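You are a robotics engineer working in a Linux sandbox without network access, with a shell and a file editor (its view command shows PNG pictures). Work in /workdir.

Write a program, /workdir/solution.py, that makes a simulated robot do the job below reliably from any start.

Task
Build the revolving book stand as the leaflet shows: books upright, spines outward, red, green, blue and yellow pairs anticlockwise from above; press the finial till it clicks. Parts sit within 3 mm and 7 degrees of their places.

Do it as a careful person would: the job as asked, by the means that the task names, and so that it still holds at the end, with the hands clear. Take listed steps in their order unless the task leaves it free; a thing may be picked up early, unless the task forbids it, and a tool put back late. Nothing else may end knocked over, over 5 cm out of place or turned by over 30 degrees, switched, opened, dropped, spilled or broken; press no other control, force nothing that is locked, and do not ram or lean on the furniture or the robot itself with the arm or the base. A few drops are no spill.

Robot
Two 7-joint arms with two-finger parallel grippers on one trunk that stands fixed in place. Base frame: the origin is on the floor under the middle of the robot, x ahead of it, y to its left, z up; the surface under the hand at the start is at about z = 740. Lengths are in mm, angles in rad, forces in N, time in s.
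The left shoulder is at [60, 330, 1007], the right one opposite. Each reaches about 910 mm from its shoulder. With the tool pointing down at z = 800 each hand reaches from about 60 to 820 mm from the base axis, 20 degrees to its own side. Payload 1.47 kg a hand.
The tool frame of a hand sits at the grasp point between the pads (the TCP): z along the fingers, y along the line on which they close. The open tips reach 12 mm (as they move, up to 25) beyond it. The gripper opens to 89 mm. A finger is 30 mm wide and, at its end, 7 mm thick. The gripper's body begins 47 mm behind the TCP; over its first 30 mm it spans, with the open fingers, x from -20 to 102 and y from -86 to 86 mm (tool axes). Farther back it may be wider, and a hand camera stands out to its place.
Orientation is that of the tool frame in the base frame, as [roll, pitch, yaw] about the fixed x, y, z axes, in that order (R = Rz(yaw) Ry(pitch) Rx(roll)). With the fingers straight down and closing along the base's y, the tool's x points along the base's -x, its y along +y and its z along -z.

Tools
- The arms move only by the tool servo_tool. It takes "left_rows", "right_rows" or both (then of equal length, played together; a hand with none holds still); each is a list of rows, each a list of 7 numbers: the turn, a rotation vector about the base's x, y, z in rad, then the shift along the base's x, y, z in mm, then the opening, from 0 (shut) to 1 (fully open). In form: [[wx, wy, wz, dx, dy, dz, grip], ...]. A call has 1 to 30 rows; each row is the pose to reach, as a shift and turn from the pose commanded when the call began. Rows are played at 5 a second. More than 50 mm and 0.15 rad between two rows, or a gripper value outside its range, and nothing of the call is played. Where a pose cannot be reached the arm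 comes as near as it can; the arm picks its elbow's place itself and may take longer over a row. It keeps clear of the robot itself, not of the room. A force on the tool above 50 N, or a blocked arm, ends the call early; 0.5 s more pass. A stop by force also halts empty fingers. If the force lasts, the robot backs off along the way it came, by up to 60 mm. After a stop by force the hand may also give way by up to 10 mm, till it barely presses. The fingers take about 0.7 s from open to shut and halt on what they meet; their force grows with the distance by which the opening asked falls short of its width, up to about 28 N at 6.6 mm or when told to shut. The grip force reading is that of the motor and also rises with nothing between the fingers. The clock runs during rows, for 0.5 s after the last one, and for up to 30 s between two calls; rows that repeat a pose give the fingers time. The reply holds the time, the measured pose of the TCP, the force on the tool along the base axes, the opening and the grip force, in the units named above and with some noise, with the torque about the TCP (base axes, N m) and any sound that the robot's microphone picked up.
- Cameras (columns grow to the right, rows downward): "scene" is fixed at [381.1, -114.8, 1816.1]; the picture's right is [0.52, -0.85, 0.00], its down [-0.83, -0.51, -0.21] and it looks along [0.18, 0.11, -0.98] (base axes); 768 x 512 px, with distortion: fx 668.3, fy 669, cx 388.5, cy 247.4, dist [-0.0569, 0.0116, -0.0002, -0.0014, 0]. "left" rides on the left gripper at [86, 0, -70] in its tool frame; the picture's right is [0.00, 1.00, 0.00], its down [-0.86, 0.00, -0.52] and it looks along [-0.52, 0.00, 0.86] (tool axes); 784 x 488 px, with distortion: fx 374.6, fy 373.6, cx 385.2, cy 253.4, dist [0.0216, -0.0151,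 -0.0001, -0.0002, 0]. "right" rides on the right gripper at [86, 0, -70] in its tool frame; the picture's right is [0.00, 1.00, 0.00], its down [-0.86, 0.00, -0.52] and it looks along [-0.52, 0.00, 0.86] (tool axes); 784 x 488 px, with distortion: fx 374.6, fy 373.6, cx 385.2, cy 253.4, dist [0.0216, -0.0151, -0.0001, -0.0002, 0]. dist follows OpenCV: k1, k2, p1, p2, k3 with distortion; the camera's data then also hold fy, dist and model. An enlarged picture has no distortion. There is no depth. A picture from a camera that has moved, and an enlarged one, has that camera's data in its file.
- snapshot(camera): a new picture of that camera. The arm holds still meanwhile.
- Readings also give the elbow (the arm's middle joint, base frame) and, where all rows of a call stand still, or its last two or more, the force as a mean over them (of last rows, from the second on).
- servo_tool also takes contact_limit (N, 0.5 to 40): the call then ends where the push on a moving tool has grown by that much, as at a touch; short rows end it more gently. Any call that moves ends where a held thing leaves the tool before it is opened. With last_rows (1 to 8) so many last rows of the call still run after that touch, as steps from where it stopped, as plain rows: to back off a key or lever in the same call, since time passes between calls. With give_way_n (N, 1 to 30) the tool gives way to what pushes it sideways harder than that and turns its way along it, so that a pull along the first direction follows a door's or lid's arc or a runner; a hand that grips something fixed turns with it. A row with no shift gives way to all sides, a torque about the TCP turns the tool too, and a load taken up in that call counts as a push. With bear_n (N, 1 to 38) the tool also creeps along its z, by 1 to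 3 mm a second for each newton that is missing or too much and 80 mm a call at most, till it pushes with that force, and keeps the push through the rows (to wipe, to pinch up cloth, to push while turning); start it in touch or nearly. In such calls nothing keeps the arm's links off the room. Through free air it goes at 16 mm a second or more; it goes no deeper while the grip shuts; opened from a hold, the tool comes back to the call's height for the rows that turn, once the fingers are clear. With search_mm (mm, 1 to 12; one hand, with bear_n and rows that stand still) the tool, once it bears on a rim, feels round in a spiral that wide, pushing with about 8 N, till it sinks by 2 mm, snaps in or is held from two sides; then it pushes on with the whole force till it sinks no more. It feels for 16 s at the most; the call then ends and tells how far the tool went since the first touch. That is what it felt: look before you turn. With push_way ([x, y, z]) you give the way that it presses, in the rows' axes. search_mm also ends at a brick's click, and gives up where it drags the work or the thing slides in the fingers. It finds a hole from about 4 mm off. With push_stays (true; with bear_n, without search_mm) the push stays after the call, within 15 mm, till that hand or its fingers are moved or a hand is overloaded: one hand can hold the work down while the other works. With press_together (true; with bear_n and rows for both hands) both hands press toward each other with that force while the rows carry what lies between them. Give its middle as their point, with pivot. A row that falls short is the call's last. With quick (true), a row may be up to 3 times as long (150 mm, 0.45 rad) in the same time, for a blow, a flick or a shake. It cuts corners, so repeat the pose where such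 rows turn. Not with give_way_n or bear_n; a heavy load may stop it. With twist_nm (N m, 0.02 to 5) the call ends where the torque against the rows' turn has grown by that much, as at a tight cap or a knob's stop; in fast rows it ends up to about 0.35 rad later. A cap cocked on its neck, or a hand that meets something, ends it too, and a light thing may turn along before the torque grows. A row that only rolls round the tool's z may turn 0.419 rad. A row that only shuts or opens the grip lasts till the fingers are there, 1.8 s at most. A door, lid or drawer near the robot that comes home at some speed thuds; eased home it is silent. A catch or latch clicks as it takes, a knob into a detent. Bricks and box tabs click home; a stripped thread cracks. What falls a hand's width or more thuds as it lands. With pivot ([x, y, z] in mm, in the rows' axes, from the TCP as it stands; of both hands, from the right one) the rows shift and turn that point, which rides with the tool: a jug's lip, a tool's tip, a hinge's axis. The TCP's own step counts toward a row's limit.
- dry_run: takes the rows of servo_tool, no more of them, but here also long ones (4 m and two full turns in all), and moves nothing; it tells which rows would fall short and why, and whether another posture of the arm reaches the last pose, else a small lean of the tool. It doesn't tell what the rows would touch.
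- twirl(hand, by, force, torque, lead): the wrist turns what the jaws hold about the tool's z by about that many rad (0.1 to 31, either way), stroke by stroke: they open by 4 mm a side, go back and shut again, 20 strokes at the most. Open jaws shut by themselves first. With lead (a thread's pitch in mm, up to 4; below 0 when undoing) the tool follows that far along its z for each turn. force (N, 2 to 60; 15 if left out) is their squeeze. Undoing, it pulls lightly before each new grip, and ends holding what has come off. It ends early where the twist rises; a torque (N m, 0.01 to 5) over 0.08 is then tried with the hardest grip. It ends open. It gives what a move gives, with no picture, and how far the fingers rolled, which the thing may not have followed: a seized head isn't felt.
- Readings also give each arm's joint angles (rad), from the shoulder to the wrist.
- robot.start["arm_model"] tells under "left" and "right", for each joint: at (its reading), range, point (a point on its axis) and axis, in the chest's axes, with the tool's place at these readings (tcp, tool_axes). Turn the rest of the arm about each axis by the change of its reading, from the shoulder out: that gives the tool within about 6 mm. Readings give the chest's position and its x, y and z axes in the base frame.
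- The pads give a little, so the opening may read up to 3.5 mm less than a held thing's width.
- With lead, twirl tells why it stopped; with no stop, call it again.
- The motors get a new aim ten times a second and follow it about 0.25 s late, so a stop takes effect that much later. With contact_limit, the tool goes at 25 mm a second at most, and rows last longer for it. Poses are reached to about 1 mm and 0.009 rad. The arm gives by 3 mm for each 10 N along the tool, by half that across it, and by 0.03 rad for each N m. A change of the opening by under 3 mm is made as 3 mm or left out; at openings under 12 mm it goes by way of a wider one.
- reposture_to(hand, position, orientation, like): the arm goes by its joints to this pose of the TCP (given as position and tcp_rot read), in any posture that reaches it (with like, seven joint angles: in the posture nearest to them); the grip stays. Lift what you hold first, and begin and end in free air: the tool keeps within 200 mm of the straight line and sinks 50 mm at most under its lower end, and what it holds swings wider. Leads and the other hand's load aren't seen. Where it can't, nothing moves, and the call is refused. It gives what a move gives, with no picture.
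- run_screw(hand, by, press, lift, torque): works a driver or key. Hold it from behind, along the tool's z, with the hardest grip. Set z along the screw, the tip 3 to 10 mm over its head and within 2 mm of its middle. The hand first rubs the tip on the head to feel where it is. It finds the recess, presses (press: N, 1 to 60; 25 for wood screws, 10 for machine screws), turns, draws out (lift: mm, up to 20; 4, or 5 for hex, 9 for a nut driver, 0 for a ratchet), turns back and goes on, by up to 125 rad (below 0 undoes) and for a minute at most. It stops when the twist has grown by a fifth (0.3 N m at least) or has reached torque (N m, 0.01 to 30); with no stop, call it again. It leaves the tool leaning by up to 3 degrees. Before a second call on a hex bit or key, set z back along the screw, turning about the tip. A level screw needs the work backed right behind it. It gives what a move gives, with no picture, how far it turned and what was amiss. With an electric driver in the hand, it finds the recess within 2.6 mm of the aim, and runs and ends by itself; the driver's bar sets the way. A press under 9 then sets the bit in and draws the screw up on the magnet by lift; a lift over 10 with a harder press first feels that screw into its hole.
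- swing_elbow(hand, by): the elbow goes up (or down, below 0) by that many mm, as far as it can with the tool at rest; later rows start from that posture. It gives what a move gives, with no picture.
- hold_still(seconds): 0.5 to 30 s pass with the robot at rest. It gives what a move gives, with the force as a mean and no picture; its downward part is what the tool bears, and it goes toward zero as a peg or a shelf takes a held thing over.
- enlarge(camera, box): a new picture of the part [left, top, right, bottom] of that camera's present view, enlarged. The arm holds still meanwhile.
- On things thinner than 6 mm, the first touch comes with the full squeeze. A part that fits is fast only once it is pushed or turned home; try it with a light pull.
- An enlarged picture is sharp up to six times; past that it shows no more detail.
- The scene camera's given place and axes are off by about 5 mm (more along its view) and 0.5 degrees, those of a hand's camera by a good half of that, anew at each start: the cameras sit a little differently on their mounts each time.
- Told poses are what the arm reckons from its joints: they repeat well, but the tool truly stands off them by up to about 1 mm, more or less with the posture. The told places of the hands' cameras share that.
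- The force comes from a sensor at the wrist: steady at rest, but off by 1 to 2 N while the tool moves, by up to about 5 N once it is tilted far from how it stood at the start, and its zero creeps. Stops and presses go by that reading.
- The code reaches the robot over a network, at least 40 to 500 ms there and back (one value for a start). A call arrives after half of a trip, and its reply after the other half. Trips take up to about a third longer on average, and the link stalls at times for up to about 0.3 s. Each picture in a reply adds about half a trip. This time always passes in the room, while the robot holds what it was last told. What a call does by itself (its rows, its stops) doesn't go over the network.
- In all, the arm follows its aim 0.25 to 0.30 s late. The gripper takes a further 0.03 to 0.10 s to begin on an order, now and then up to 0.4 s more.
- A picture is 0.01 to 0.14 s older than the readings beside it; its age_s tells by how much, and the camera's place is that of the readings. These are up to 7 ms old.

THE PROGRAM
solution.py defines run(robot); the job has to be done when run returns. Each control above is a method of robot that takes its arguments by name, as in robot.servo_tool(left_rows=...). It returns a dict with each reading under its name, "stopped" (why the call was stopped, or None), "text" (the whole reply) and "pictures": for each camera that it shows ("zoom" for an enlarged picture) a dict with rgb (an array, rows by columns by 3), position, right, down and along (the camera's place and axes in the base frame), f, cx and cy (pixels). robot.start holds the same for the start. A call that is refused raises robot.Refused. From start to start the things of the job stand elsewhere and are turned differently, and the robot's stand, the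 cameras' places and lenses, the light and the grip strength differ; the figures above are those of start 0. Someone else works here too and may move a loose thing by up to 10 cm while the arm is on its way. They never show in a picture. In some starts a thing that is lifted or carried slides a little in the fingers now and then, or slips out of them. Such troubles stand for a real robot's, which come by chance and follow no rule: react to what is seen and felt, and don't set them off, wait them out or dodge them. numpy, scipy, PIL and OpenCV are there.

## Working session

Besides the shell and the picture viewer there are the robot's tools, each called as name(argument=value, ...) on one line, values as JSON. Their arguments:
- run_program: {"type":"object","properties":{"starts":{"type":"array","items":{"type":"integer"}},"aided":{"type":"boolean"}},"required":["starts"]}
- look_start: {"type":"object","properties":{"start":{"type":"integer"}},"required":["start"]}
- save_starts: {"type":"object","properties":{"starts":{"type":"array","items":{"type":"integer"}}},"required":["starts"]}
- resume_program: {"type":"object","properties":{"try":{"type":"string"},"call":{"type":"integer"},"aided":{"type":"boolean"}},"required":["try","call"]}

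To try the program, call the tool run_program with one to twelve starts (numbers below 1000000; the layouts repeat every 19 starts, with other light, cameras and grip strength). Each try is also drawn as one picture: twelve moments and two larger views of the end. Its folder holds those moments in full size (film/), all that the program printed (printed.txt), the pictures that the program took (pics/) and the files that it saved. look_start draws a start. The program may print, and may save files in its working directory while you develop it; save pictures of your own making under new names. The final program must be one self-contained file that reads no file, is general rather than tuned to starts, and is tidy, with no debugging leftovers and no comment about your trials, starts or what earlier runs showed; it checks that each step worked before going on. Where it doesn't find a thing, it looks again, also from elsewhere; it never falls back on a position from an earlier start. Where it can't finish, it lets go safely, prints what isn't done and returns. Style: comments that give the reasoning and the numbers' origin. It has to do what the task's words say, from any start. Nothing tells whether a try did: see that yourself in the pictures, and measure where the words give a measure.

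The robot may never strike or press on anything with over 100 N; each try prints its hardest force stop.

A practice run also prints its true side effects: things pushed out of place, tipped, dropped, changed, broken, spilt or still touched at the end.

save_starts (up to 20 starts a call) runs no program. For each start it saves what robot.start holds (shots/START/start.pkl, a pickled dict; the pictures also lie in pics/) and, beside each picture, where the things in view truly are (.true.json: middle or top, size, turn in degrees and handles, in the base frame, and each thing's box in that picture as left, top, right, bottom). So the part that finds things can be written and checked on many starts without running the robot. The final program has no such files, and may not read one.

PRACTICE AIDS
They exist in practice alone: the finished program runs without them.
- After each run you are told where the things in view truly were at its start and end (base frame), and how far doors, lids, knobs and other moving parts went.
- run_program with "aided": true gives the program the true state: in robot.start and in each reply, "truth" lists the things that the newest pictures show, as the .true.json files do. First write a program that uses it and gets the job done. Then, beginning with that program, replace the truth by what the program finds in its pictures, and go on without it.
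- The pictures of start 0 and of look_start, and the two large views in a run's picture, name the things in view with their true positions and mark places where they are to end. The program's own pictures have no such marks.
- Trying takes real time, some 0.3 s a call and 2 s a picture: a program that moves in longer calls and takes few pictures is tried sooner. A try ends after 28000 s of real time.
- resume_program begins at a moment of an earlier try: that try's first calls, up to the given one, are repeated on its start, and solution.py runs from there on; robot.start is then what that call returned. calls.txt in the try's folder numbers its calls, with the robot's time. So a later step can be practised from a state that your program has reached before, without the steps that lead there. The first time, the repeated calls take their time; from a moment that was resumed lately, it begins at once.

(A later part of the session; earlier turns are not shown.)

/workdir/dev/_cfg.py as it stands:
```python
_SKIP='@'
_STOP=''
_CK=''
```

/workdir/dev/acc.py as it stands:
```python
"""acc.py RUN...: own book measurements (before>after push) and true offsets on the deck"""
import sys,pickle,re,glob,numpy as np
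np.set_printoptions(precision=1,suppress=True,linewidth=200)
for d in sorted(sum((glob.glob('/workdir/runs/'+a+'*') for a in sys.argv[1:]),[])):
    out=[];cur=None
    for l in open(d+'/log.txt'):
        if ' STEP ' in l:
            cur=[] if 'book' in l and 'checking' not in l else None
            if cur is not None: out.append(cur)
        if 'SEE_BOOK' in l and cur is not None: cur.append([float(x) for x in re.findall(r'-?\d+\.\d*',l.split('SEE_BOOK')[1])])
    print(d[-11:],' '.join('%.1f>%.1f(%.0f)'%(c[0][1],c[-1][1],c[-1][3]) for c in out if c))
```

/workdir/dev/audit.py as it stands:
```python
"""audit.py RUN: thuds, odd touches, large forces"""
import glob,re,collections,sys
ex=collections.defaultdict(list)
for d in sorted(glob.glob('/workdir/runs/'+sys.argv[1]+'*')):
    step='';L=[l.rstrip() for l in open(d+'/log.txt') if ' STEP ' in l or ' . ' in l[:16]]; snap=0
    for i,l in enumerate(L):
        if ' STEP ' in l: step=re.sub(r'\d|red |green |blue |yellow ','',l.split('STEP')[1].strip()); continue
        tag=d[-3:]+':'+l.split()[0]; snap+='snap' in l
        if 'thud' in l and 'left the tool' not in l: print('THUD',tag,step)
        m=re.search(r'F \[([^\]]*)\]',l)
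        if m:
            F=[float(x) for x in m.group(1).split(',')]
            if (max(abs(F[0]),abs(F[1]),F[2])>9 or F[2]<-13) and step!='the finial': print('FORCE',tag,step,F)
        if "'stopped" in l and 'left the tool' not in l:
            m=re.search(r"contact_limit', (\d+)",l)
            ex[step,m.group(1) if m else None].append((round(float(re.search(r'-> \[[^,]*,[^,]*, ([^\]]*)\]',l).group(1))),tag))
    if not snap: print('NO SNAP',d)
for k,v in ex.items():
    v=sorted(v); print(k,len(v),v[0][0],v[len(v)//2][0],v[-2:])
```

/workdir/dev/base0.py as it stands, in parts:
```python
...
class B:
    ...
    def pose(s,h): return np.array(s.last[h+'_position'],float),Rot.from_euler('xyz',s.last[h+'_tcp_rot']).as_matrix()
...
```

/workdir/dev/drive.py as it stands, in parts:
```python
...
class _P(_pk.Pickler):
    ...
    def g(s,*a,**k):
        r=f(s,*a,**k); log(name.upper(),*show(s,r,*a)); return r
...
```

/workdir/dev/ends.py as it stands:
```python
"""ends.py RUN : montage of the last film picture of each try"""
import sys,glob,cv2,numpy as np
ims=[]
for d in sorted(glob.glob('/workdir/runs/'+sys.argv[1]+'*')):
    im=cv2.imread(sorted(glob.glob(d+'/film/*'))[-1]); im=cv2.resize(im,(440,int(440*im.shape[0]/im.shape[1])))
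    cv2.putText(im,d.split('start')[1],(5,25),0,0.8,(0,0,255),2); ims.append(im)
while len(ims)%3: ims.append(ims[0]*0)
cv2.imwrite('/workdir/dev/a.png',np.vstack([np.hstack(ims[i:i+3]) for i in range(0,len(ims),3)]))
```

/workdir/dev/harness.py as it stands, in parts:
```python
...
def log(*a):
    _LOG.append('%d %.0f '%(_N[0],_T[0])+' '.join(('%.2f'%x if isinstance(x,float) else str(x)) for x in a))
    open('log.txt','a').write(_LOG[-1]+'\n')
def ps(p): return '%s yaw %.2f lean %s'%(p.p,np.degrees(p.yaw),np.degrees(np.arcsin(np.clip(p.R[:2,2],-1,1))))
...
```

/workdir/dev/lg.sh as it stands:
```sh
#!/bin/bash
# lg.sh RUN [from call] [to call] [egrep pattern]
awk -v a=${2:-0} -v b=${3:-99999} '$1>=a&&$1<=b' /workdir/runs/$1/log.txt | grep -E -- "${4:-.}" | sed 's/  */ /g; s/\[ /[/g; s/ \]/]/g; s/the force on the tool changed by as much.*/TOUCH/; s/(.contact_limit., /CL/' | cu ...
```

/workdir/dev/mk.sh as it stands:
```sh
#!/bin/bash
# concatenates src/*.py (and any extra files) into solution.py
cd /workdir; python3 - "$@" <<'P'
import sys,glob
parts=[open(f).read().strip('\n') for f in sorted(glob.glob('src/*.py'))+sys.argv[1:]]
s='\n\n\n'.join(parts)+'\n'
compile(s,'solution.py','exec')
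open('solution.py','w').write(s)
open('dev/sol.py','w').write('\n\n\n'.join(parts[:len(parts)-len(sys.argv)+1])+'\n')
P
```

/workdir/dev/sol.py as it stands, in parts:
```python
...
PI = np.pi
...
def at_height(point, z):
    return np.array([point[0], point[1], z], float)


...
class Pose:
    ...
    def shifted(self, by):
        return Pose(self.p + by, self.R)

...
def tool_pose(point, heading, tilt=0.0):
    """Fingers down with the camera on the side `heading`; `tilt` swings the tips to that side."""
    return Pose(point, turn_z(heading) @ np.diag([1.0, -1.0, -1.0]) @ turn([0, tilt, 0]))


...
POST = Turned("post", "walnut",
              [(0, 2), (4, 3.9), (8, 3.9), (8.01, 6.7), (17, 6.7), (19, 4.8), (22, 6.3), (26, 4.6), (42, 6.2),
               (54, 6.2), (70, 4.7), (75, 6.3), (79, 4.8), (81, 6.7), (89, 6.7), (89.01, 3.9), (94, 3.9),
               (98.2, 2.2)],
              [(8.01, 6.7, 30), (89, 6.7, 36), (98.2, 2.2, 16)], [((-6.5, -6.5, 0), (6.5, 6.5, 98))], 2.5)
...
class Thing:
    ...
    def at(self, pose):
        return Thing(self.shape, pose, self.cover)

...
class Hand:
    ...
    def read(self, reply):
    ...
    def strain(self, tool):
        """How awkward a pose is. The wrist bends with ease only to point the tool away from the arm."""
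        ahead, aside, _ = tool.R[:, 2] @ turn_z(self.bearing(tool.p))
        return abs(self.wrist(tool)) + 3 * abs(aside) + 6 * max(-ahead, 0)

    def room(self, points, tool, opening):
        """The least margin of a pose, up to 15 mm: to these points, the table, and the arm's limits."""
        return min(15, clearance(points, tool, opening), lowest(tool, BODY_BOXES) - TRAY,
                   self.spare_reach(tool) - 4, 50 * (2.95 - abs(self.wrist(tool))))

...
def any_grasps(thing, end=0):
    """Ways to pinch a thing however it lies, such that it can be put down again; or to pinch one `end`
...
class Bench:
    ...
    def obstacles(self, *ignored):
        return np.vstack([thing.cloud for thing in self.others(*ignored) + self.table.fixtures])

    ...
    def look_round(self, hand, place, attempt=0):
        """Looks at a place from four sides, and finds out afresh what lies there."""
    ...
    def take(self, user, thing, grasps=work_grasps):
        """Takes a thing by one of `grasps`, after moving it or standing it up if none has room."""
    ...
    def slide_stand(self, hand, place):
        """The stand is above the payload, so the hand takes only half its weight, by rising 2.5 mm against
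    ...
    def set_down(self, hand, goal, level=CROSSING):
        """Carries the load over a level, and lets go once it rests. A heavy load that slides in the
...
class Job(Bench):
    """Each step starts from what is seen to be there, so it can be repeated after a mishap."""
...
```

View /workdir/runs/062_start214/film.png

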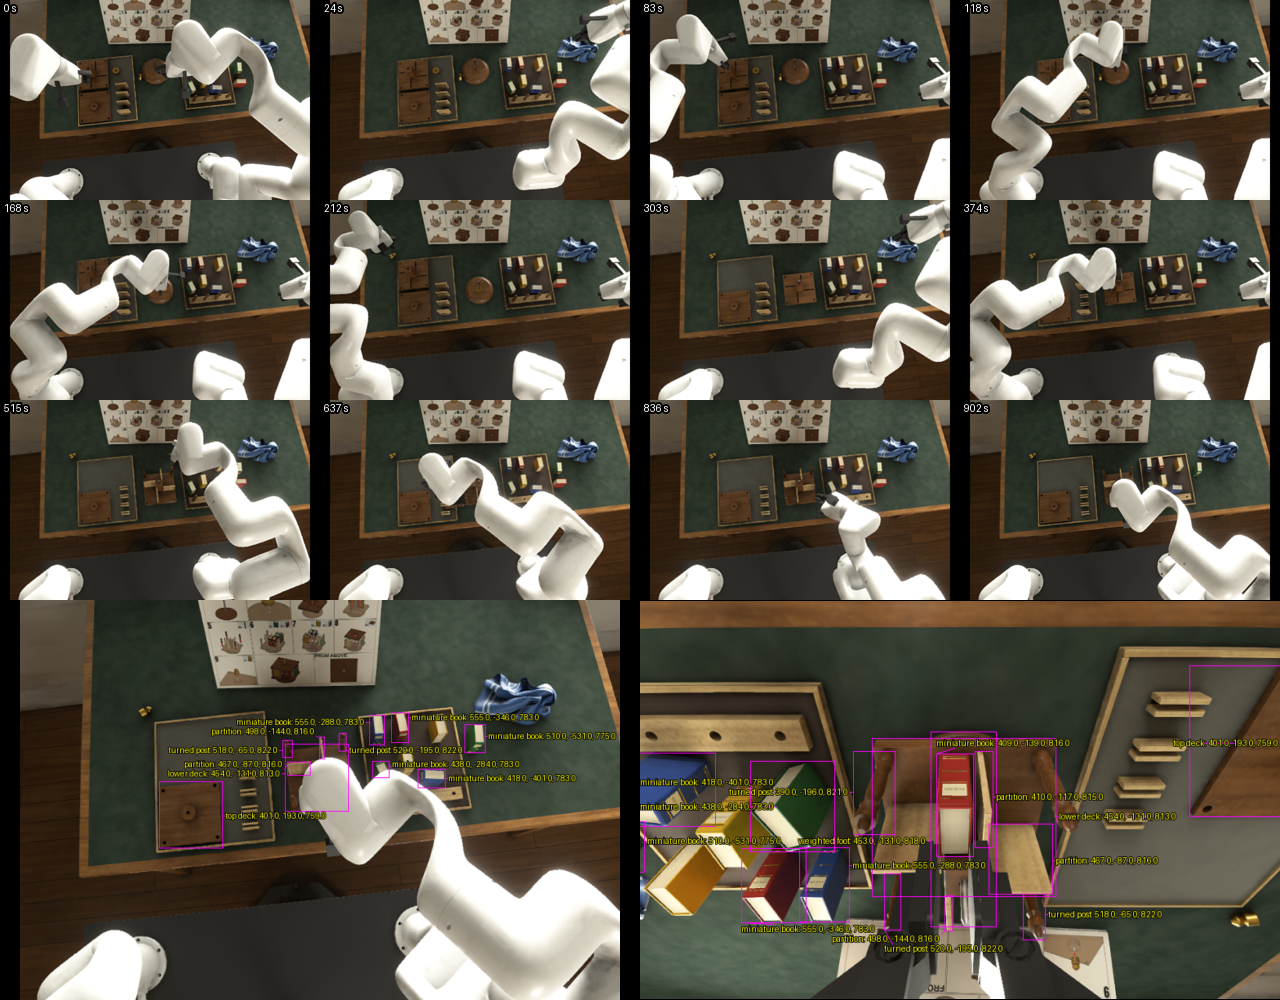

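```bash
cd /workdir && W=190 dev/lg.sh 062_start214 490 527 ' \. |DRY|PRINT' | cut -c1-170; cat > dev/x_resync.py <<'E'
_work=Job.work
def _work2(s,steps):
    for h in (s.left,s.right):
        h.thing=None; h.read(s.robot.start); h.aim=h.pose
    _PREP(s)
    return _work(s,steps)
Job.work=_work2
def _PREP(s):
    s.loose.remove([t for t in s.loose if t.shape is POST and t.pose.p[1]>-300][0])
    s.look_round(s.right,s.right.pose.p,1)
E
dev/mk.sh dev/_cfg.py dev/harness.py dev/x_model.py dev/drive.py dev/x_resync.py
```

```text
490 705 DRY 4 [-0.4 -0.6 -0. -11.8 7. -29.2 0.3] every row is in reach
491 708 . r ser 5 [0. 0. 147.] -> [358.9, -620.2, 946.0] F [0.1, 0.4, -0.7] o 22.60 j357 [-0.64 -0.13 -0.14 1.03] 
492 708 . r swi 1 [0 0 0] -> [358.9, -620.2, 945.9] F [0.1, 0.5, -0.5] o 22.60 j357 [-0.64 -0.13 -0.14 1.03] 
493 710 . r ser 7 [-11.8 7. 3.5] -> [347.3, -612.9, 949.6] F [-1.0, 2.6, 0.1] o 22.60 j357 [-0.67 -0.47 -0.05 0.04] 
494 713 . r swi 1 [0 0 0] -> [347.8, -612.9, 949.9] F [-1.2, 2.7, 0.1] o 22.60 j357 [-0.04 0.94 -1.07 0.12] 
495 717 . r ser 20 [0. 0. -98.5] CL5) -> [347.4, -613.1, 850.7] F [-1.3, 3.0, 0.6] o 22.60 j357 [-1.37 0.75 -1.22 -0.58] 
496 720 . r ser 12 [0. 0. -59.2] CL5) -> [348.0, -613.4, 791.2] F [-1.1, 2.8, 0.4] o 22.60 j357 [-1.82 0.5 -1.23 -0.83] 
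497 722 . r ser 5 [0. 0. -22.] CL5) -> [347.5, -613.4, 769.8] F [-1.1, 2.6, 0.4] o 22.60 j357 [-1.94 0.42 -1.24 -0.9] 
498 723 . r ser 1 [0. 0. 0.] -> [347.5, -613.3, 769.9] F [-1.0, 2.6, 0.5] o 12.90 j357 [-1.93 0.42 -1.24 -0.9] 
500 724 . r ser 2 [0. 0. 4.] -> [347.3, -613.3, 773.8] F [-1.0, 2.9, 0.1] o 12.90 j357 [-1.92 0.43 -1.24 -0.88] 
501 725 . r ser 2 [0. 0. 8.] -> [347.3, -613.4, 781.3] F [-0.9, 2.6, 0.0] o 12.90 j357 [-1.88 0.46 -1.23 -0.86] 
502 726 . r ser 3 [0. 0. 15.9] -> [347.3, -613.2, 797.3] F [-1.1, 3.1, 0.0] o 12.90 j357 [-1.79 0.51 -1.21 -0.8] 
503 726 DRY 9 [1.9 -0.1 -1.7 19.5 408.6 65.9 0.] every row is in reach
504 729 . r ser 5 [0. 0. 153.6] -> [347.7, -612.8, 951.0] F [-1.1, 2.7, 0.0] o 12.90 j357 [-0. 0.99 -1.1 0.12] 
505 730 . r swi 1 [0 0 0] -> [347.7, -612.9, 951.1] F [-1.3, 2.7, 0.0] o 12.90 j357 [-0.01 0.99 -1.11 0.12] 
506 735 . r ser 20 [19.4 408.5 60.3] -> [367.4, -204.5, 1011.4] F [-2.9, 2.1, -1.6] o 12.90 j357 [0.75 1.34 2.28 1.07] 
507 736 . r ser 1 [0. 0. 0.] -> [367.0, -204.5, 1011.4] F [-2.9, 2.1, -1.4] o 12.90 j357 [0.75 1.33 2.28 1.08] 
508 738 . r swi 1 [0 0 0] -> [367.0, -205.1, 1011.1] F [-3.2, 2.0, -1.2] o 12.90 j357 [0.29 0.55 2.79 0.45] 
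509 739 . r ser 2 [0. 0. -38.] -> [366.3, -204.4, 973.5] F [-3.2, 2.1, -1.3] o 12.90 j357 [0.32 0.61 2.77 0.28] 
512 741 . r ser 5 [-6.5 -6.8 -84.1] -> [366.3, -204.4, 973.7] F [-3.3, 2.1, -1.3] o 12.90 j357 [0.32 0.61 2.77 0.28] 
513 742 . r swi 1 [0 0 0] -> [366.3, -204.4, 973.7] F [-3.2, 2.2, -1.2] o 12.90 j357 [0.32 0.61 2.77 0.28] 
514 742 . r ser 9 [-6.1 -6.9 -84.4] CL8) -> [366.3, -204.4, 973.7] F [-3.2, 2.1, -1.2] o 12.90 j357 [0.32 0.61 2.77 0.28] 
515 743 . r swi 1 [0 0 0] -> [366.3, -204.4, 973.7] F [-3.2, 2.2, -1.3] o 12.90 j357 [0.32 0.61 2.77 0.28] 
515 743 PRINT post 4, attempt 2: the right arm fell short of its aim
516 744 . r ser 2 [0. 0. 37.8] -> [366.4, -205.5, 1011.6] F [-3.0, 2.2, -1.6] o 12.90 j357 [0.36 0.66 2.71 0.48] 
517 746 . r ser 6 [-28.7 -11.7 39.9] -> [337.5, -217.2, 1051.3] F [0.2, 0.1, -1.0] o 12.90 j357 [0.4 0.25 2.87 1.45] 
518 747 . r swi 1 [0 0 0] -> [337.6, -216.7, 1051.0] F [-0.1, 0.1, -0.7] o 12.90 j357 [0.26 0.16 2.97 1.43] 
519 748 . r rep 1 [0 0 0] -> [338.0, -215.8, 1051.1] F [-0.1, 0.4, -0.5] o 12.90 j357 [0.32 0.2 2.92 1.44] 
520 752 . r ser 18 [9.6 -397. -100.4] -> [347.3, -613.2, 951.0] F [-1.2, 2.9, 0.3] o 12.90 j357 [-1.04 -1.22 0.49 0.24] 
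521 755 . r swi 1 [0 0 0] -> [347.3, -613.2, 951.1] F [-1.2, 3.1, 0.2] o 12.90 j357 [-0.37 0.3 -0.61 0.04] 
522 759 . r ser 20 [-0. 0. -98.1] CL6) -> [346.7, -613.2, 853.0] F [-1.1, 2.7, 0.4] o 12.90 j357 [-1.35 0.25 -0.74 -0.46] 
523 762 . r ser 12 [-0. 0. -58.9] CL6) -> [346.8, -613.4, 793.8] F [-0.9, 3.0, 0.3] o 12.90 j357 [-1.97 0.21 -0.87 -0.74] 
524 763 . r ser 2 [-0. 0. -2.] -> [346.8, -613.3, 791.9] F [-1.2, 2.7, 0.2] o 12.90 j357 [-1.98 0.21 -0.87 -0.75] 
525 765 . r ser 7 [0. 0. -9.] CL3) -> [347.0, -613.0, 783.0] F [-1.3, 3.3, 0.2] o 12.90 j357 [-2.04 0.2 -0.9 -0.78] 
526 766 . r ser 2 [0. 0. -8.8] CL6) -> [347.3, -613.2, 773.9] F [-1.1, 2.7, 0.4] o 12.90 j357 [-2.08 0.19 -0.92 -0.82] 
527 768 . r ser 6 [0. 0. -7.8] CL3) -> [347.1, -613.0, 769.9] F [-1.3, 2.8, 1.0] o 12.90 j357 [-2.1 0.18 -0.93 -0.83] {'stopped': "stopped in row 5 (right hand): TOUCH
```

resume_program(try="061_start214", call=380)

```text
start 214: the program ran to its end; ended at 667 s after 74 calls; force stops 0; side effects: none; picture: runs/063_start214/film.png
truly, at the start (base frame, mm): weighted foot middle [555.0, -121.0, 818.0], turned -94.0 degrees; bearing ring middle [578.0, 79.0, 752.0], turned -179.0 degrees; lower deck middle [568.0, 193.0, 795.0], turned -90.0 degrees; top deck middle [402.0, 193.0, 759.0], turned -90.0 degrees; partition middle [355.0, 45.0, 792.0], turned -90.0 degrees; turned post middle [380.0, -291.0, 799.0], turned -90.0 degrees; miniature book middle [555.0, -346.0, 783.0], turned -87.0 degrees; miniature book middle [437.0, -528.0, 775.0], turned -6.0 degrees; partition middle [397.0, 45.0, 792.0], turned -90.0 degrees; turned post middle [380.0, -347.0, 799.0], turned -90.0 degrees; miniature book middle [438.0, -284.0, 783.0],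 turned 106.0 degrees; miniature book middle [510.0, -531.0, 775.0], turned -97.0 degrees; partition middle [439.0, 45.0, 792.0], turned -90.0 degrees; turned post middle [380.0, -403.0, 799.0], turned -90.0 degrees; miniature book middle [418.0, -401.0, 783.0], turned 171.0 degrees; miniature book middle [555.0, -288.0, 783.0], turned -92.0 degrees
truly, at the end (base frame, mm): weighted foot middle [453.0, -131.0, 818.0], turned -96.0 degrees; lower deck middle [454.0, -131.0, 813.0], turned -89.0 degrees; top deck middle [401.0, 193.0, 759.0], turned -90.0 degrees; partition middle [410.0, -117.0, 815.0], turned 1.0 degrees; turned post middle [389.0, -66.0, 821.0], turned 28.0 degrees; miniature book middle [555.0, -346.0, 783.0], turned -87.0 degrees; miniature book middle [410.0, -138.0, 816.0], turned -90.0 degrees; partition middle [467.0, -87.0, 816.0], turned 91.0 degrees; turned post middle [518.0, -65.0, 822.0], turned -66.0 degrees; miniature book middle [438.0, -284.0, 783.0], turned 106.0 degrees; miniature book middle [510.0, -531.0, 775.0], turned -97.0 degrees; partition middle [498.0, -144.0, 816.0], turned 1.0 degrees; turned post middle [520.0, -195.0, 822.0], turned -113.0 degrees; miniature book middle [418.0, -401.0, 783.0], turned 171.0 degrees; miniature book middle [555.0, -288.0, 783.0], turned -92.0 degrees; partition middle [441.0, -175.0, 815.0], turned -89.0 degrees
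```

```bash
cd /workdir && W=190 dev/lg.sh 063_start214 0 999 'STEP|PICK|PRINT|RESTOCK|REFUSED|LOWER|CL16|SEE_BOOK'; sed -n 372,384p runs/061_start214/calls.txt | cut -c1-150; cat runs/063_start214/printed.txt
```

```text
370 554 RESTOCK missing [] 3 post [389. -66. 772.] -75; post [381. -459. 751.] 0; yellow book [463. -346. 748.] -179; red book [555. -346. 748.] -177; red book [437. -528. 741.] -95; yellow 
370 554 STEP post 3
370 554 STEP post 4
375 590 PICK post [380.9 -458.78 750.02] yaw 0.00 lean [-0.67 -0.11] up [0.01 0. 1.] bottom 750.00 grasp [379.79 -458.97 844.96] yaw 15.00 lean [0.67 0.11] w 13.00 room 15.00 cost 0.00 set 0
393 610 LOWER post None [389.81 -195.87 771.79] 772.21
398 614 STEP red book 1
403 621 PICK red book [437.1 -528.24 740.] yaw -95.64 lean [0. -0.] up [-0. -0. 1.] bottom 740.00 grasp [435.18 -547.64 816.92] yaw 84.36 lean [-0. 0.] w 24.00 room 15.00 cost 0.00 set 0.00
424 651 LOWER red book None [387.66 -138.17 780.13] 780.76
430 656 SEE_BOOK [21.57 -0.79 -0.1] yaw 0.46 lean [0.41 0.02]
436 666 SEE_BOOK [-0.38 -0.39 -0.11] yaw -0.10 lean [0.28 0.09]
372 526.8 s servo_tool
373 527.8 s servo_tool
374 529.0 s servo_tool
375 530.3 s servo_tool
376 534.1 s servo_tool
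377 535.3 s servo_tool
378 537.3 s servo_tool
379 537.4 s snapshot
380 540.5 s servo_tool
381 540.7 s snapshot
382 543.8 s servo_tool
383 543.9 s snapshot
384 547.0 s servo_tool
```

```bash
cd /workdir && cat > dev/x_stage.py <<'E'
_work=Job.work
def _work2(s,steps):
    _PREP(s)
    return _work(s,steps)
Job.work=_work2
def _PREP(s):
    h=s.right; site=s.spindle
    s.slide_stand(h,np.array([545.,-145,740]))
    post=[t for t in s.loose if t.shape is POST and t.pose.p[1]<-400][0]
    s.take(h,post,lambda t:[g for g in any_grasps(t) if g.R[2,2]>-0.9])
    best=None
    for heading in np.arange(72)*PI/36:
        place=np.array([417.,-59.5,740])
        tool=tool_pose(place,heading,h.grasp.set_tilt); there=post.at(tool@h.held)
        tool=tool.shifted(place-at_height(there.middle,there.bottom)); there=post.at(tool@h.held)
        sc=abs(there.pose.R[:2,2]@np.array([np.cos(.5),np.sin(.5)]))*100+h.room(s.obstacles(post),tool,22)-0.1*h.strain(tool)
        if best is None or sc>best[0]: best=sc,tool
    log('STAGE',best[0],ps(best[1]))
    s.set_down(h,best[1]@h.held)
    s.loose.remove(post)
    s.slide_stand(h,site)
    s.look_round(h,np.array([390.,-66,900]),1)
E
dev/mk.sh dev/_cfg.py dev/harness.py dev/x_model.py dev/drive.py dev/x_stage.py
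```

```text
(no output)
```

resume_program(try="061_start214", call=362)

```text
start 214: the program ran to its end; ended at 872 s after 224 calls; force stops 0; side effects: none; picture: runs/064_start214/film.png
truly, at the start (base frame, mm): weighted foot middle [555.0, -121.0, 818.0], turned -94.0 degrees; bearing ring middle [578.0, 79.0, 752.0], turned -179.0 degrees; lower deck middle [568.0, 193.0, 795.0], turned -90.0 degrees; top deck middle [402.0, 193.0, 759.0], turned -90.0 degrees; partition middle [355.0, 45.0, 792.0], turned -90.0 degrees; turned post middle [380.0, -291.0, 799.0], turned -90.0 degrees; miniature book middle [555.0, -346.0, 783.0], turned -87.0 degrees; miniature book middle [437.0, -528.0, 775.0], turned -6.0 degrees; partition middle [397.0, 45.0, 792.0], turned -90.0 degrees; turned post middle [380.0, -347.0, 799.0], turned -90.0 degrees; miniature book middle [438.0, -284.0, 783.0], turned 106.0 degrees; miniature book middle [510.0, -531.0, 775.0], turned -97.0 degrees; partition middle [439.0, 45.0, 792.0], turned -90.0 degrees; turned post middle [380.0, -403.0, 799.0], turned -90.0 degrees; miniature book middle [418.0, -401.0, 783.0], turned 171.0 degrees; miniature book middle [555.0, -288.0, 783.0], turned -92.0 degrees
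truly, at the end (base frame, mm): weighted foot middle [456.0, -130.0, 818.0], turned -90.0 degrees; lower deck middle [456.0, -130.0, 813.0], turned -84.0 degrees; top deck middle [401.0, 193.0, 759.0], turned -90.0 degrees; partition middle [411.0, -122.0, 815.0], turned 6.0 degrees; turned post middle [385.0, -73.0, 821.0], turned 29.0 degrees; miniature book middle [412.0, -143.0, 816.0], turned -84.0 degrees; miniature book middle [437.0, -528.0, 775.0], turned -6.0 degrees; partition middle [467.0, -85.0, 816.0], turned 96.0 degrees; turned post middle [513.0, -58.0, 822.0], turned -60.0 degrees; miniature book middle [438.0, -284.0, 783.0], turned 106.0 degrees; miniature book middle [510.0, -531.0, 775.0], turned -97.0 degrees; partition middle [502.0, -139.0, 816.0], turned 7.0 degrees; turned post middle [529.0, -188.0, 822.0], turned -107.0 degrees; miniature book middle [418.0, -401.0, 783.0], turned 171.0 degrees; miniature book middle [555.0, -288.0, 783.0], turned -92.0 degrees; partition middle [450.0, -175.0, 816.0], turned -84.0 degrees
```

```bash
cd /workdir && W=190 dev/lg.sh 064_start214 0 999 'STEP|PICK|PRINT|RESTOCK|REFUSED|LOWER|limit., 16|SEE_BOOK|STAGE'; python3 dev/audit.py 064 | grep -v "^("
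```

```text
368 531 . r ser 20 [59.2 -8.9 0.] CL16) -> [510.9, -139.5, 888.2] F [-5.7, 0.3, -4.2] o 8.20 j357 [0.23 -0.04 -0.99 0.91] 
369 534 . r ser 11 [32.5 -4.9 0.] CL16) -> [543.6, -143.6, 888.6] F [-6.5, 0.7, -3.1] o 8.20 j357 [0.21 -0.06 -1.01 0.94] 
384 545 PICK post [379.06 -459.35 750.02] yaw -0.00 lean [0.65 0.21] up [-0.01 -0. 1.] bottom 750.00 grasp [380.13 -459. 844.96] yaw -165.00 lean [-0.65 -0.21] w 13.00 room 15.00 cost 0.00 s
399 574 LOWER post None [382.95 -633.47 739.7] 740.03
413 583 PICK post [382.75 -633.39 740.03] yaw -44.90 lean [0.92 -0.36] up [-0.02 -0.01 1.] bottom 740.00 grasp [365.15 -615.04 822.] yaw 135.10 lean [37.73 -37.93] w 13.40 room 15.00 cost 15
422 598 STAGE 110.13 [443.97 -40.31 773.81] yaw -145.00 lean [-23.34 -16.11]
432 621 LOWER post None [377.73 -87.24 746.] 746.62
441 639 . r ser 20 [-58. 8.2 0.] CL16) -> [487.7, -137.1, 888.0] F [4.2, -0.1, -8.8] o 8.20 j357 [0.25 -0.03 -0.98 0.87] 
442 642 . r ser 11 [-32. 4.5 0.] CL16) -> [454.7, -131.9, 888.2] F [3.0, 0.2, -8.5] o 8.20 j357 [0.27 -0. -0.96 0.85] 
454 659 RESTOCK missing [] 3 post [374. -83. 748.] 35 up [-1. 0. -0.01]; post [380. -291. 751.] 0; yellow book [463. -346. 748.] -179; red book [555. -346. 748.] -177; red book [437. -528. 7
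454 659 STEP post 3
463 708 . r ser 20 [59.2 -6.2 0.] CL16) -> [511.8, -137.6, 889.2] F [-7.8, 0.3, -1.7] o 8.20 j357 [0.11 -0.02 -1.06 0.92] 
464 711 . r ser 12 [35.5 -3.7 0.] CL16) -> [547.5, -141.1, 889.1] F [-7.4, 0.5, -1.5] o 8.20 j357 [0.1 -0.02 -1.08 0.95] 
479 723 PICK post [374.62 -82.83 746.7] yaw 34.91 lean [55.09 34.91] up [-1. -0. 0.] bottom 740.00 grasp [380.12 -78.99 769.86] yaw -145.09 lean [33.99 22.96] w 13.40 room 15.00 cost 13.11 s
503 758 LOWER post None [487.68 -210.77 772.02] 772.94
508 762 STEP post 4
515 779 . r ser 20 [-58.2 7.2 0.] CL16) -> [490.7, -134.6, 888.4] F [3.8, 0.0, -8.2] o 8.20 j357 [-0.36 0.05 -1.06 0.88] 
516 782 . r ser 12 [-34.9 4.3 0.] CL16) -> [455.4, -129.8, 888.6] F [2.9, -0.2, -9.1] o 8.20 j357 [-0.34 0. -0.98 0.86] 
525 792 PICK post [379.29 -291.27 750.02] yaw -0.00 lean [0.64 0.2] up [-0.01 -0. 1.] bottom 750.00 grasp [380.36 -290.93 844.96] yaw -165.00 lean [-0.64 -0.2] w 13.00 room 15.00 cost 0.00 s
544 816 LOWER post None [384.45 -72.72 771.91] 772.58
549 820 STEP red book 1
554 828 PICK red book [554.49 -345.77 748.] yaw -176.86 lean [-0. 0.] up [-0. 0. 1.] bottom 748.00 grasp [535.02 -346.84 824.92] yaw -176.86 lean [0. -0.] w 24.00 room 14.89 cost 0.00 set 0.
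572 850 LOWER red book None [390.21 -145.15 780.46] 780.66
580 861 SEE_BOOK [21.58 -0.58 -0.05] yaw -0.32 lean [0.23 -0.17]
586 872 SEE_BOOK [0.38 0.2 -0.09] yaw -0.15 lean [0.25 0.05]
NO SNAP /workdir/runs/064_start214
```

View /workdir/runs/064_start214/film.png

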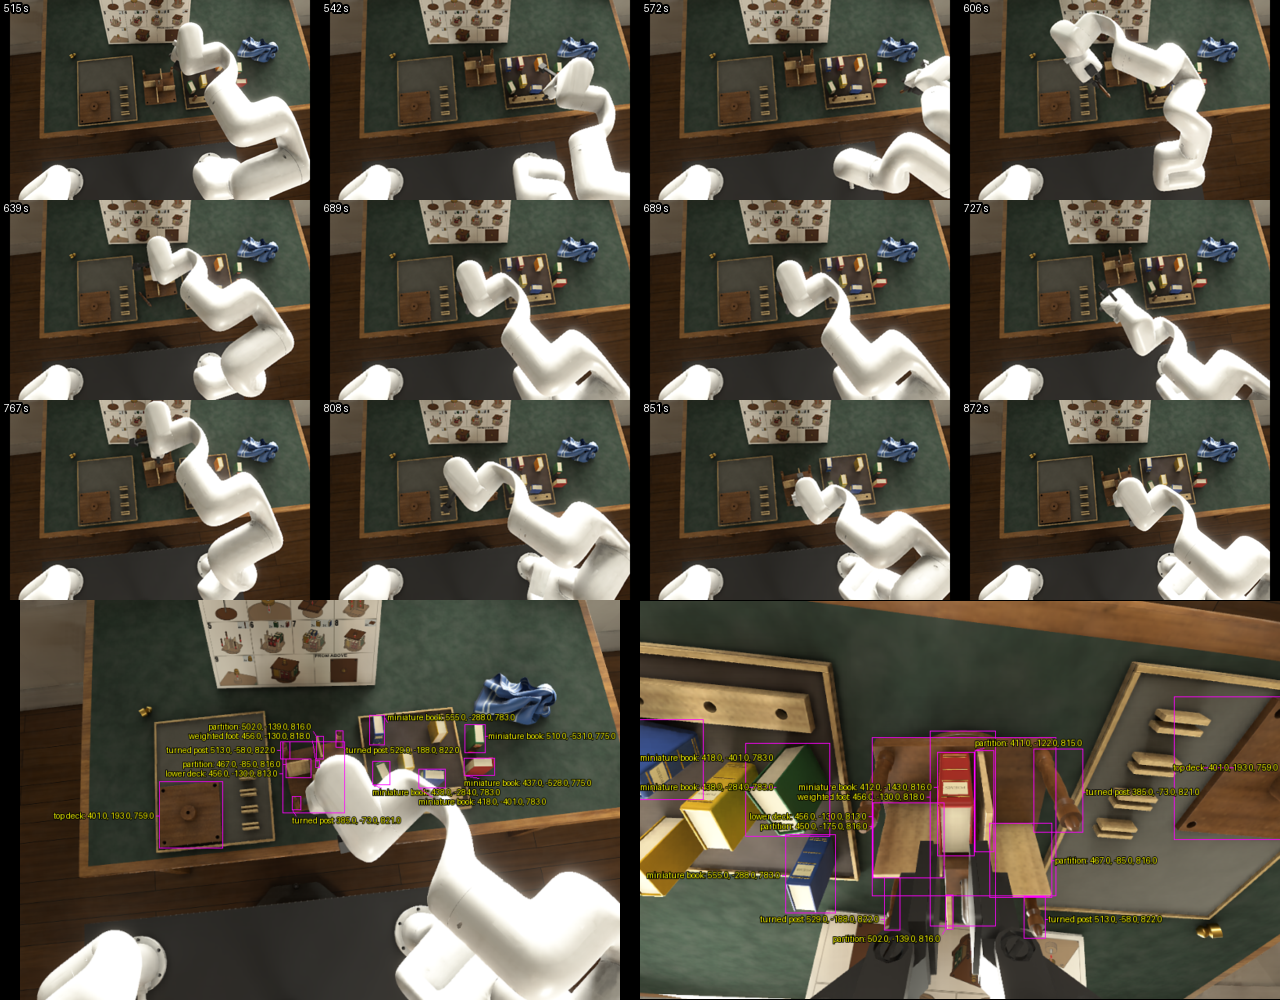

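```bash
cd /workdir && python3 dev/ends.py 061; python3 dev/acc.py 061 | tail -15; W=160 dev/lg.sh 061_start211 360 440 'STEP|PICK|PRINT|RESTOCK|LOWER|SEE_|SETTLE'; W=160 dev/lg.sh 061_start211 555 612 'STEP|PICK|PRINT|RESTOCK|LOWER|SEE_|SETTLE'
```

```text
61_start209 0.1>0.1(-0) 0.3>0.4(-0) 0.4>0.3(0) 0.7>0.3(-1) 0.2>0.2(-0) -0.3>0.3(-0) -0.3>0.1(-0) -0.8>-0.3(-0)
61_start210 -0.2>-0.3(0) 0.1>0.3(-1) 0.6>0.4(0) 1.0>0.5(-1) 0.1>-0.2(-0) 1.1>0.3(0) -0.4>-0.1(-0) -0.3>-0.3(-0)
61_start211 -1.1>-0.5(0) 0.9>0.1(-0) -0.0>0.0(0) -0.1>-0.1(-1) -0.3>-0.0(-0) 0.2>-0.0(-0) 0.2>-0.3(0) 0.3>-0.3(-0)
61_start212 -0.6>0.1(-0) 0.0>0.3(-0) 0.2>-0.3(0) 0.7>0.1(-1) 0.3>0.2(-0) 0.4>0.1(-0) -0.4>-0.3(0) 0.2>-0.6(0)
61_start213 0.1>-0.2(-0) 0.1>0.2(-0) 0.2>-0.1(-0) 0.3>0.1(-0) -0.4>0.0(-0) -0.2>-0.1(-0) 0.3>0.0(-0) 0.3>-0.3(-0)
61_start214 
61_start215 -0.4>-0.4(-0) 0.1>0.4(-0) 0.4>0.3(-0) 0.4>0.4(-1) -0.3>-0.2(0) 0.7>-0.1(-0) 0.0>-0.8(0) 0.1>-0.6(-0)
61_start216 -0.3>0.0(-0) -0.1>0.3(-0) 0.2>-0.2(-0) -0.2>-0.9(-1) 0.7>-0.0(-0) 0.3>-0.1(-0) -1.2>-0.7(0) 0.5>0.1(-0)
61_start217 -0.7>-0.7(0) -0.6>0.0(-0) 0.1>-0.2(1) 0.2>0.2(0) 0.2>-0.5(0) 0.3>0.1(-0) -1.0>-1.1(1) 0.6>0.1(0)
61_start218 0.6>0.3(-0) -0.1>0.2(-1) -0.0>0.2(-0) 0.3>0.4(-1) 0.1>0.1(-1) 0.8>0.1(-0) -0.3>-0.5(0) -0.4>-0.1(-1)
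61_start219 0.1>-0.1(-0) 0.3>0.3(-1) -0.0>0.3(-0) 1.1>1.1(-1) -0.3>0.0(-0) -0.1>-0.1(-0) -0.8>0.0(-0) 0.1>-0.4(-0)
61_start220 0.1>-0.0(-0) -0.4>0.2(-1) -0.1>0.2(0) 0.3>0.2(-1) 0.8>0.5(-0) 1.1>0.4(-0) 1.0>-0.2(-0) -0.2>0.0(-0)
360 523 PICK post [335.81 -229.43 750.05] yaw 0.00 lean [1.37 -0.16] up [-0.02 0. 1.] bottom 750.00 grasp [338.07 -229.69 844.96] yaw -180.00 lean [-1.37 0.16] 
371 539 SEE_LOAD post n 14 moved [0.03 -0.28 0.03] [0.25 -0.01 -0.]
374 542 SEE_LOAD post n 14 moved [-0.02 -0.02 -0.03] [0.01 -0. 0.]
376 544 SETTLE [-0.03 -0.5 0.11] yaw 0.01 lean [-0. 0.07]
377 546 LOWER post None [424.93 22.56 779.71] 772.00
378 546 SEE_LOAD post n 14 moved [0.01 0.58 0.02] [-0.35 -0.01 0.]
383 551 SETTLE [-0.17 0.57 -0.02] yaw 0.01 lean [0.01 0.41]
386 555 LOWER post None [428.01 26.12 779.09] 772.00
387 555 SEE_LOAD post n 14 moved [0. -0.15 0.02] [0.09 -0.01 0.]
393 561 SETTLE [-0.45 -0.13 -0.23] yaw 0.00 lean [-0.16 0.6]
396 565 LOWER post None [427.2 24.71 778.98] 772.00
397 565 SEE_LOAD post n 14 moved [0.01 -0.21 0.01] [0.14 -0.01 0.]
401 569 SEE_LOAD post n 14 moved [0. -0.11 0.01] [0.06 -0.01 0.]
403 571 SETTLE [0.37 0.01 0.38] yaw -0.05 lean [-0.13 -0.08]
406 575 LOWER post None [431.79 27.83 778.44] 772.16
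407 575 SEE_LOAD post n 14 moved [0.01 0.16 0.02] [-0.13 -0.01 0.]
409 578 SETTLE [0.22 0.16 -0.24] yaw 0.06 lean [0.05 -0.07]
412 582 LOWER post None [434.18 28.98 778.32] 772.16
413 582 SEE_LOAD post n 14 moved [-0. 0.02 0.01] [-0.02 -0. 0.]
415 585 SETTLE [0.05 0.52 0.46] yaw 0.06 lean [-0.01 -0.22]
417 588 LOWER post None [435.71 29.48 770.62] 772.16
422 592 PRINT post 3, attempt 1: the post does not sit in its place
430 605 RESTOCK missing [] 3 post [435. 31. 772.] -152; post [349. -175. 751.] 0; blue book [521. -208. 747.] 166; yellow book [376. -238. 748.] -84; yellow boo
430 605 STEP post 4
435 621 PICK post [349.4 -173.93 750.03] yaw 0.00 lean [-0.11 -0.8] up [0. 0.01 1.] bottom 750.00 grasp [349.22 -175.26 844.96] yaw 75.00 lean [0.11 0.8] w 13.0
557 785 SETTLE [-0.27 -0.22 0.32] yaw -0.32 lean [0.15 0.04]
559 789 SEE_LOAD green book n 25 moved [-0.09 0.06 0.02] [-0.06 -0.05 0.06]
565 794 SETTLE [-0.18 0.45 3.56] yaw -0.05 lean [0.1 -0.28]
566 796 LOWER green book None [484.74 -111.81 788.98] 780.27
567 796 SEE_LOAD green book n 25 moved [-0.06 -0.18 -0.01] [0.16 -0.02 -0.06]
572 801 SETTLE [-0.77 0.34 3.48] yaw -0.05 lean [0.37 0.04]
573 802 LOWER green book None [484.31 -112.17 788.68] 780.27
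574 802 SEE_LOAD green book n 25 moved [0.1 0.11 -0.04] [-0.1 0.05 0.03]
578 806 SETTLE [-0.13 0.57 3.42] yaw -0.09 lean [-0.04 -0.06]
579 808 LOWER green book None [484.96 -111.81 789.] 780.27
580 808 SEE_LOAD green book n 25 moved [-0.09 -0.03 0.02] [-0.01 -0.04 -0.02]
585 813 SETTLE [-0.58 0.28 3.32] yaw -0.10 lean [0.21 -0.18]
586 814 LOWER green book None [484.45 -112.22 788.81] 780.27
587 814 SEE_LOAD green book n 25 moved [0.06 0.02 0.] [-0.02 0.02 0.04]
587 814 PRINT green book 1, attempt 1: the green book does not go down onto the deck
594 830 SETTLE [0.2 0.48 -0.11] yaw 0.07 lean [0.04 0.07]
596 833 LOWER green book None [485.22 -379.27 758.49] 748.00
597 834 LOWER green book None [485.4 -379.28 758.51] 748.00
608 851 RESTOCK missing [] 3 blue book [520. -208. 747.] 166; yellow book [376. -238. 748.] -84; yellow book [582. -345. 738.] 78; blue book [376. -311. 747.] -
```

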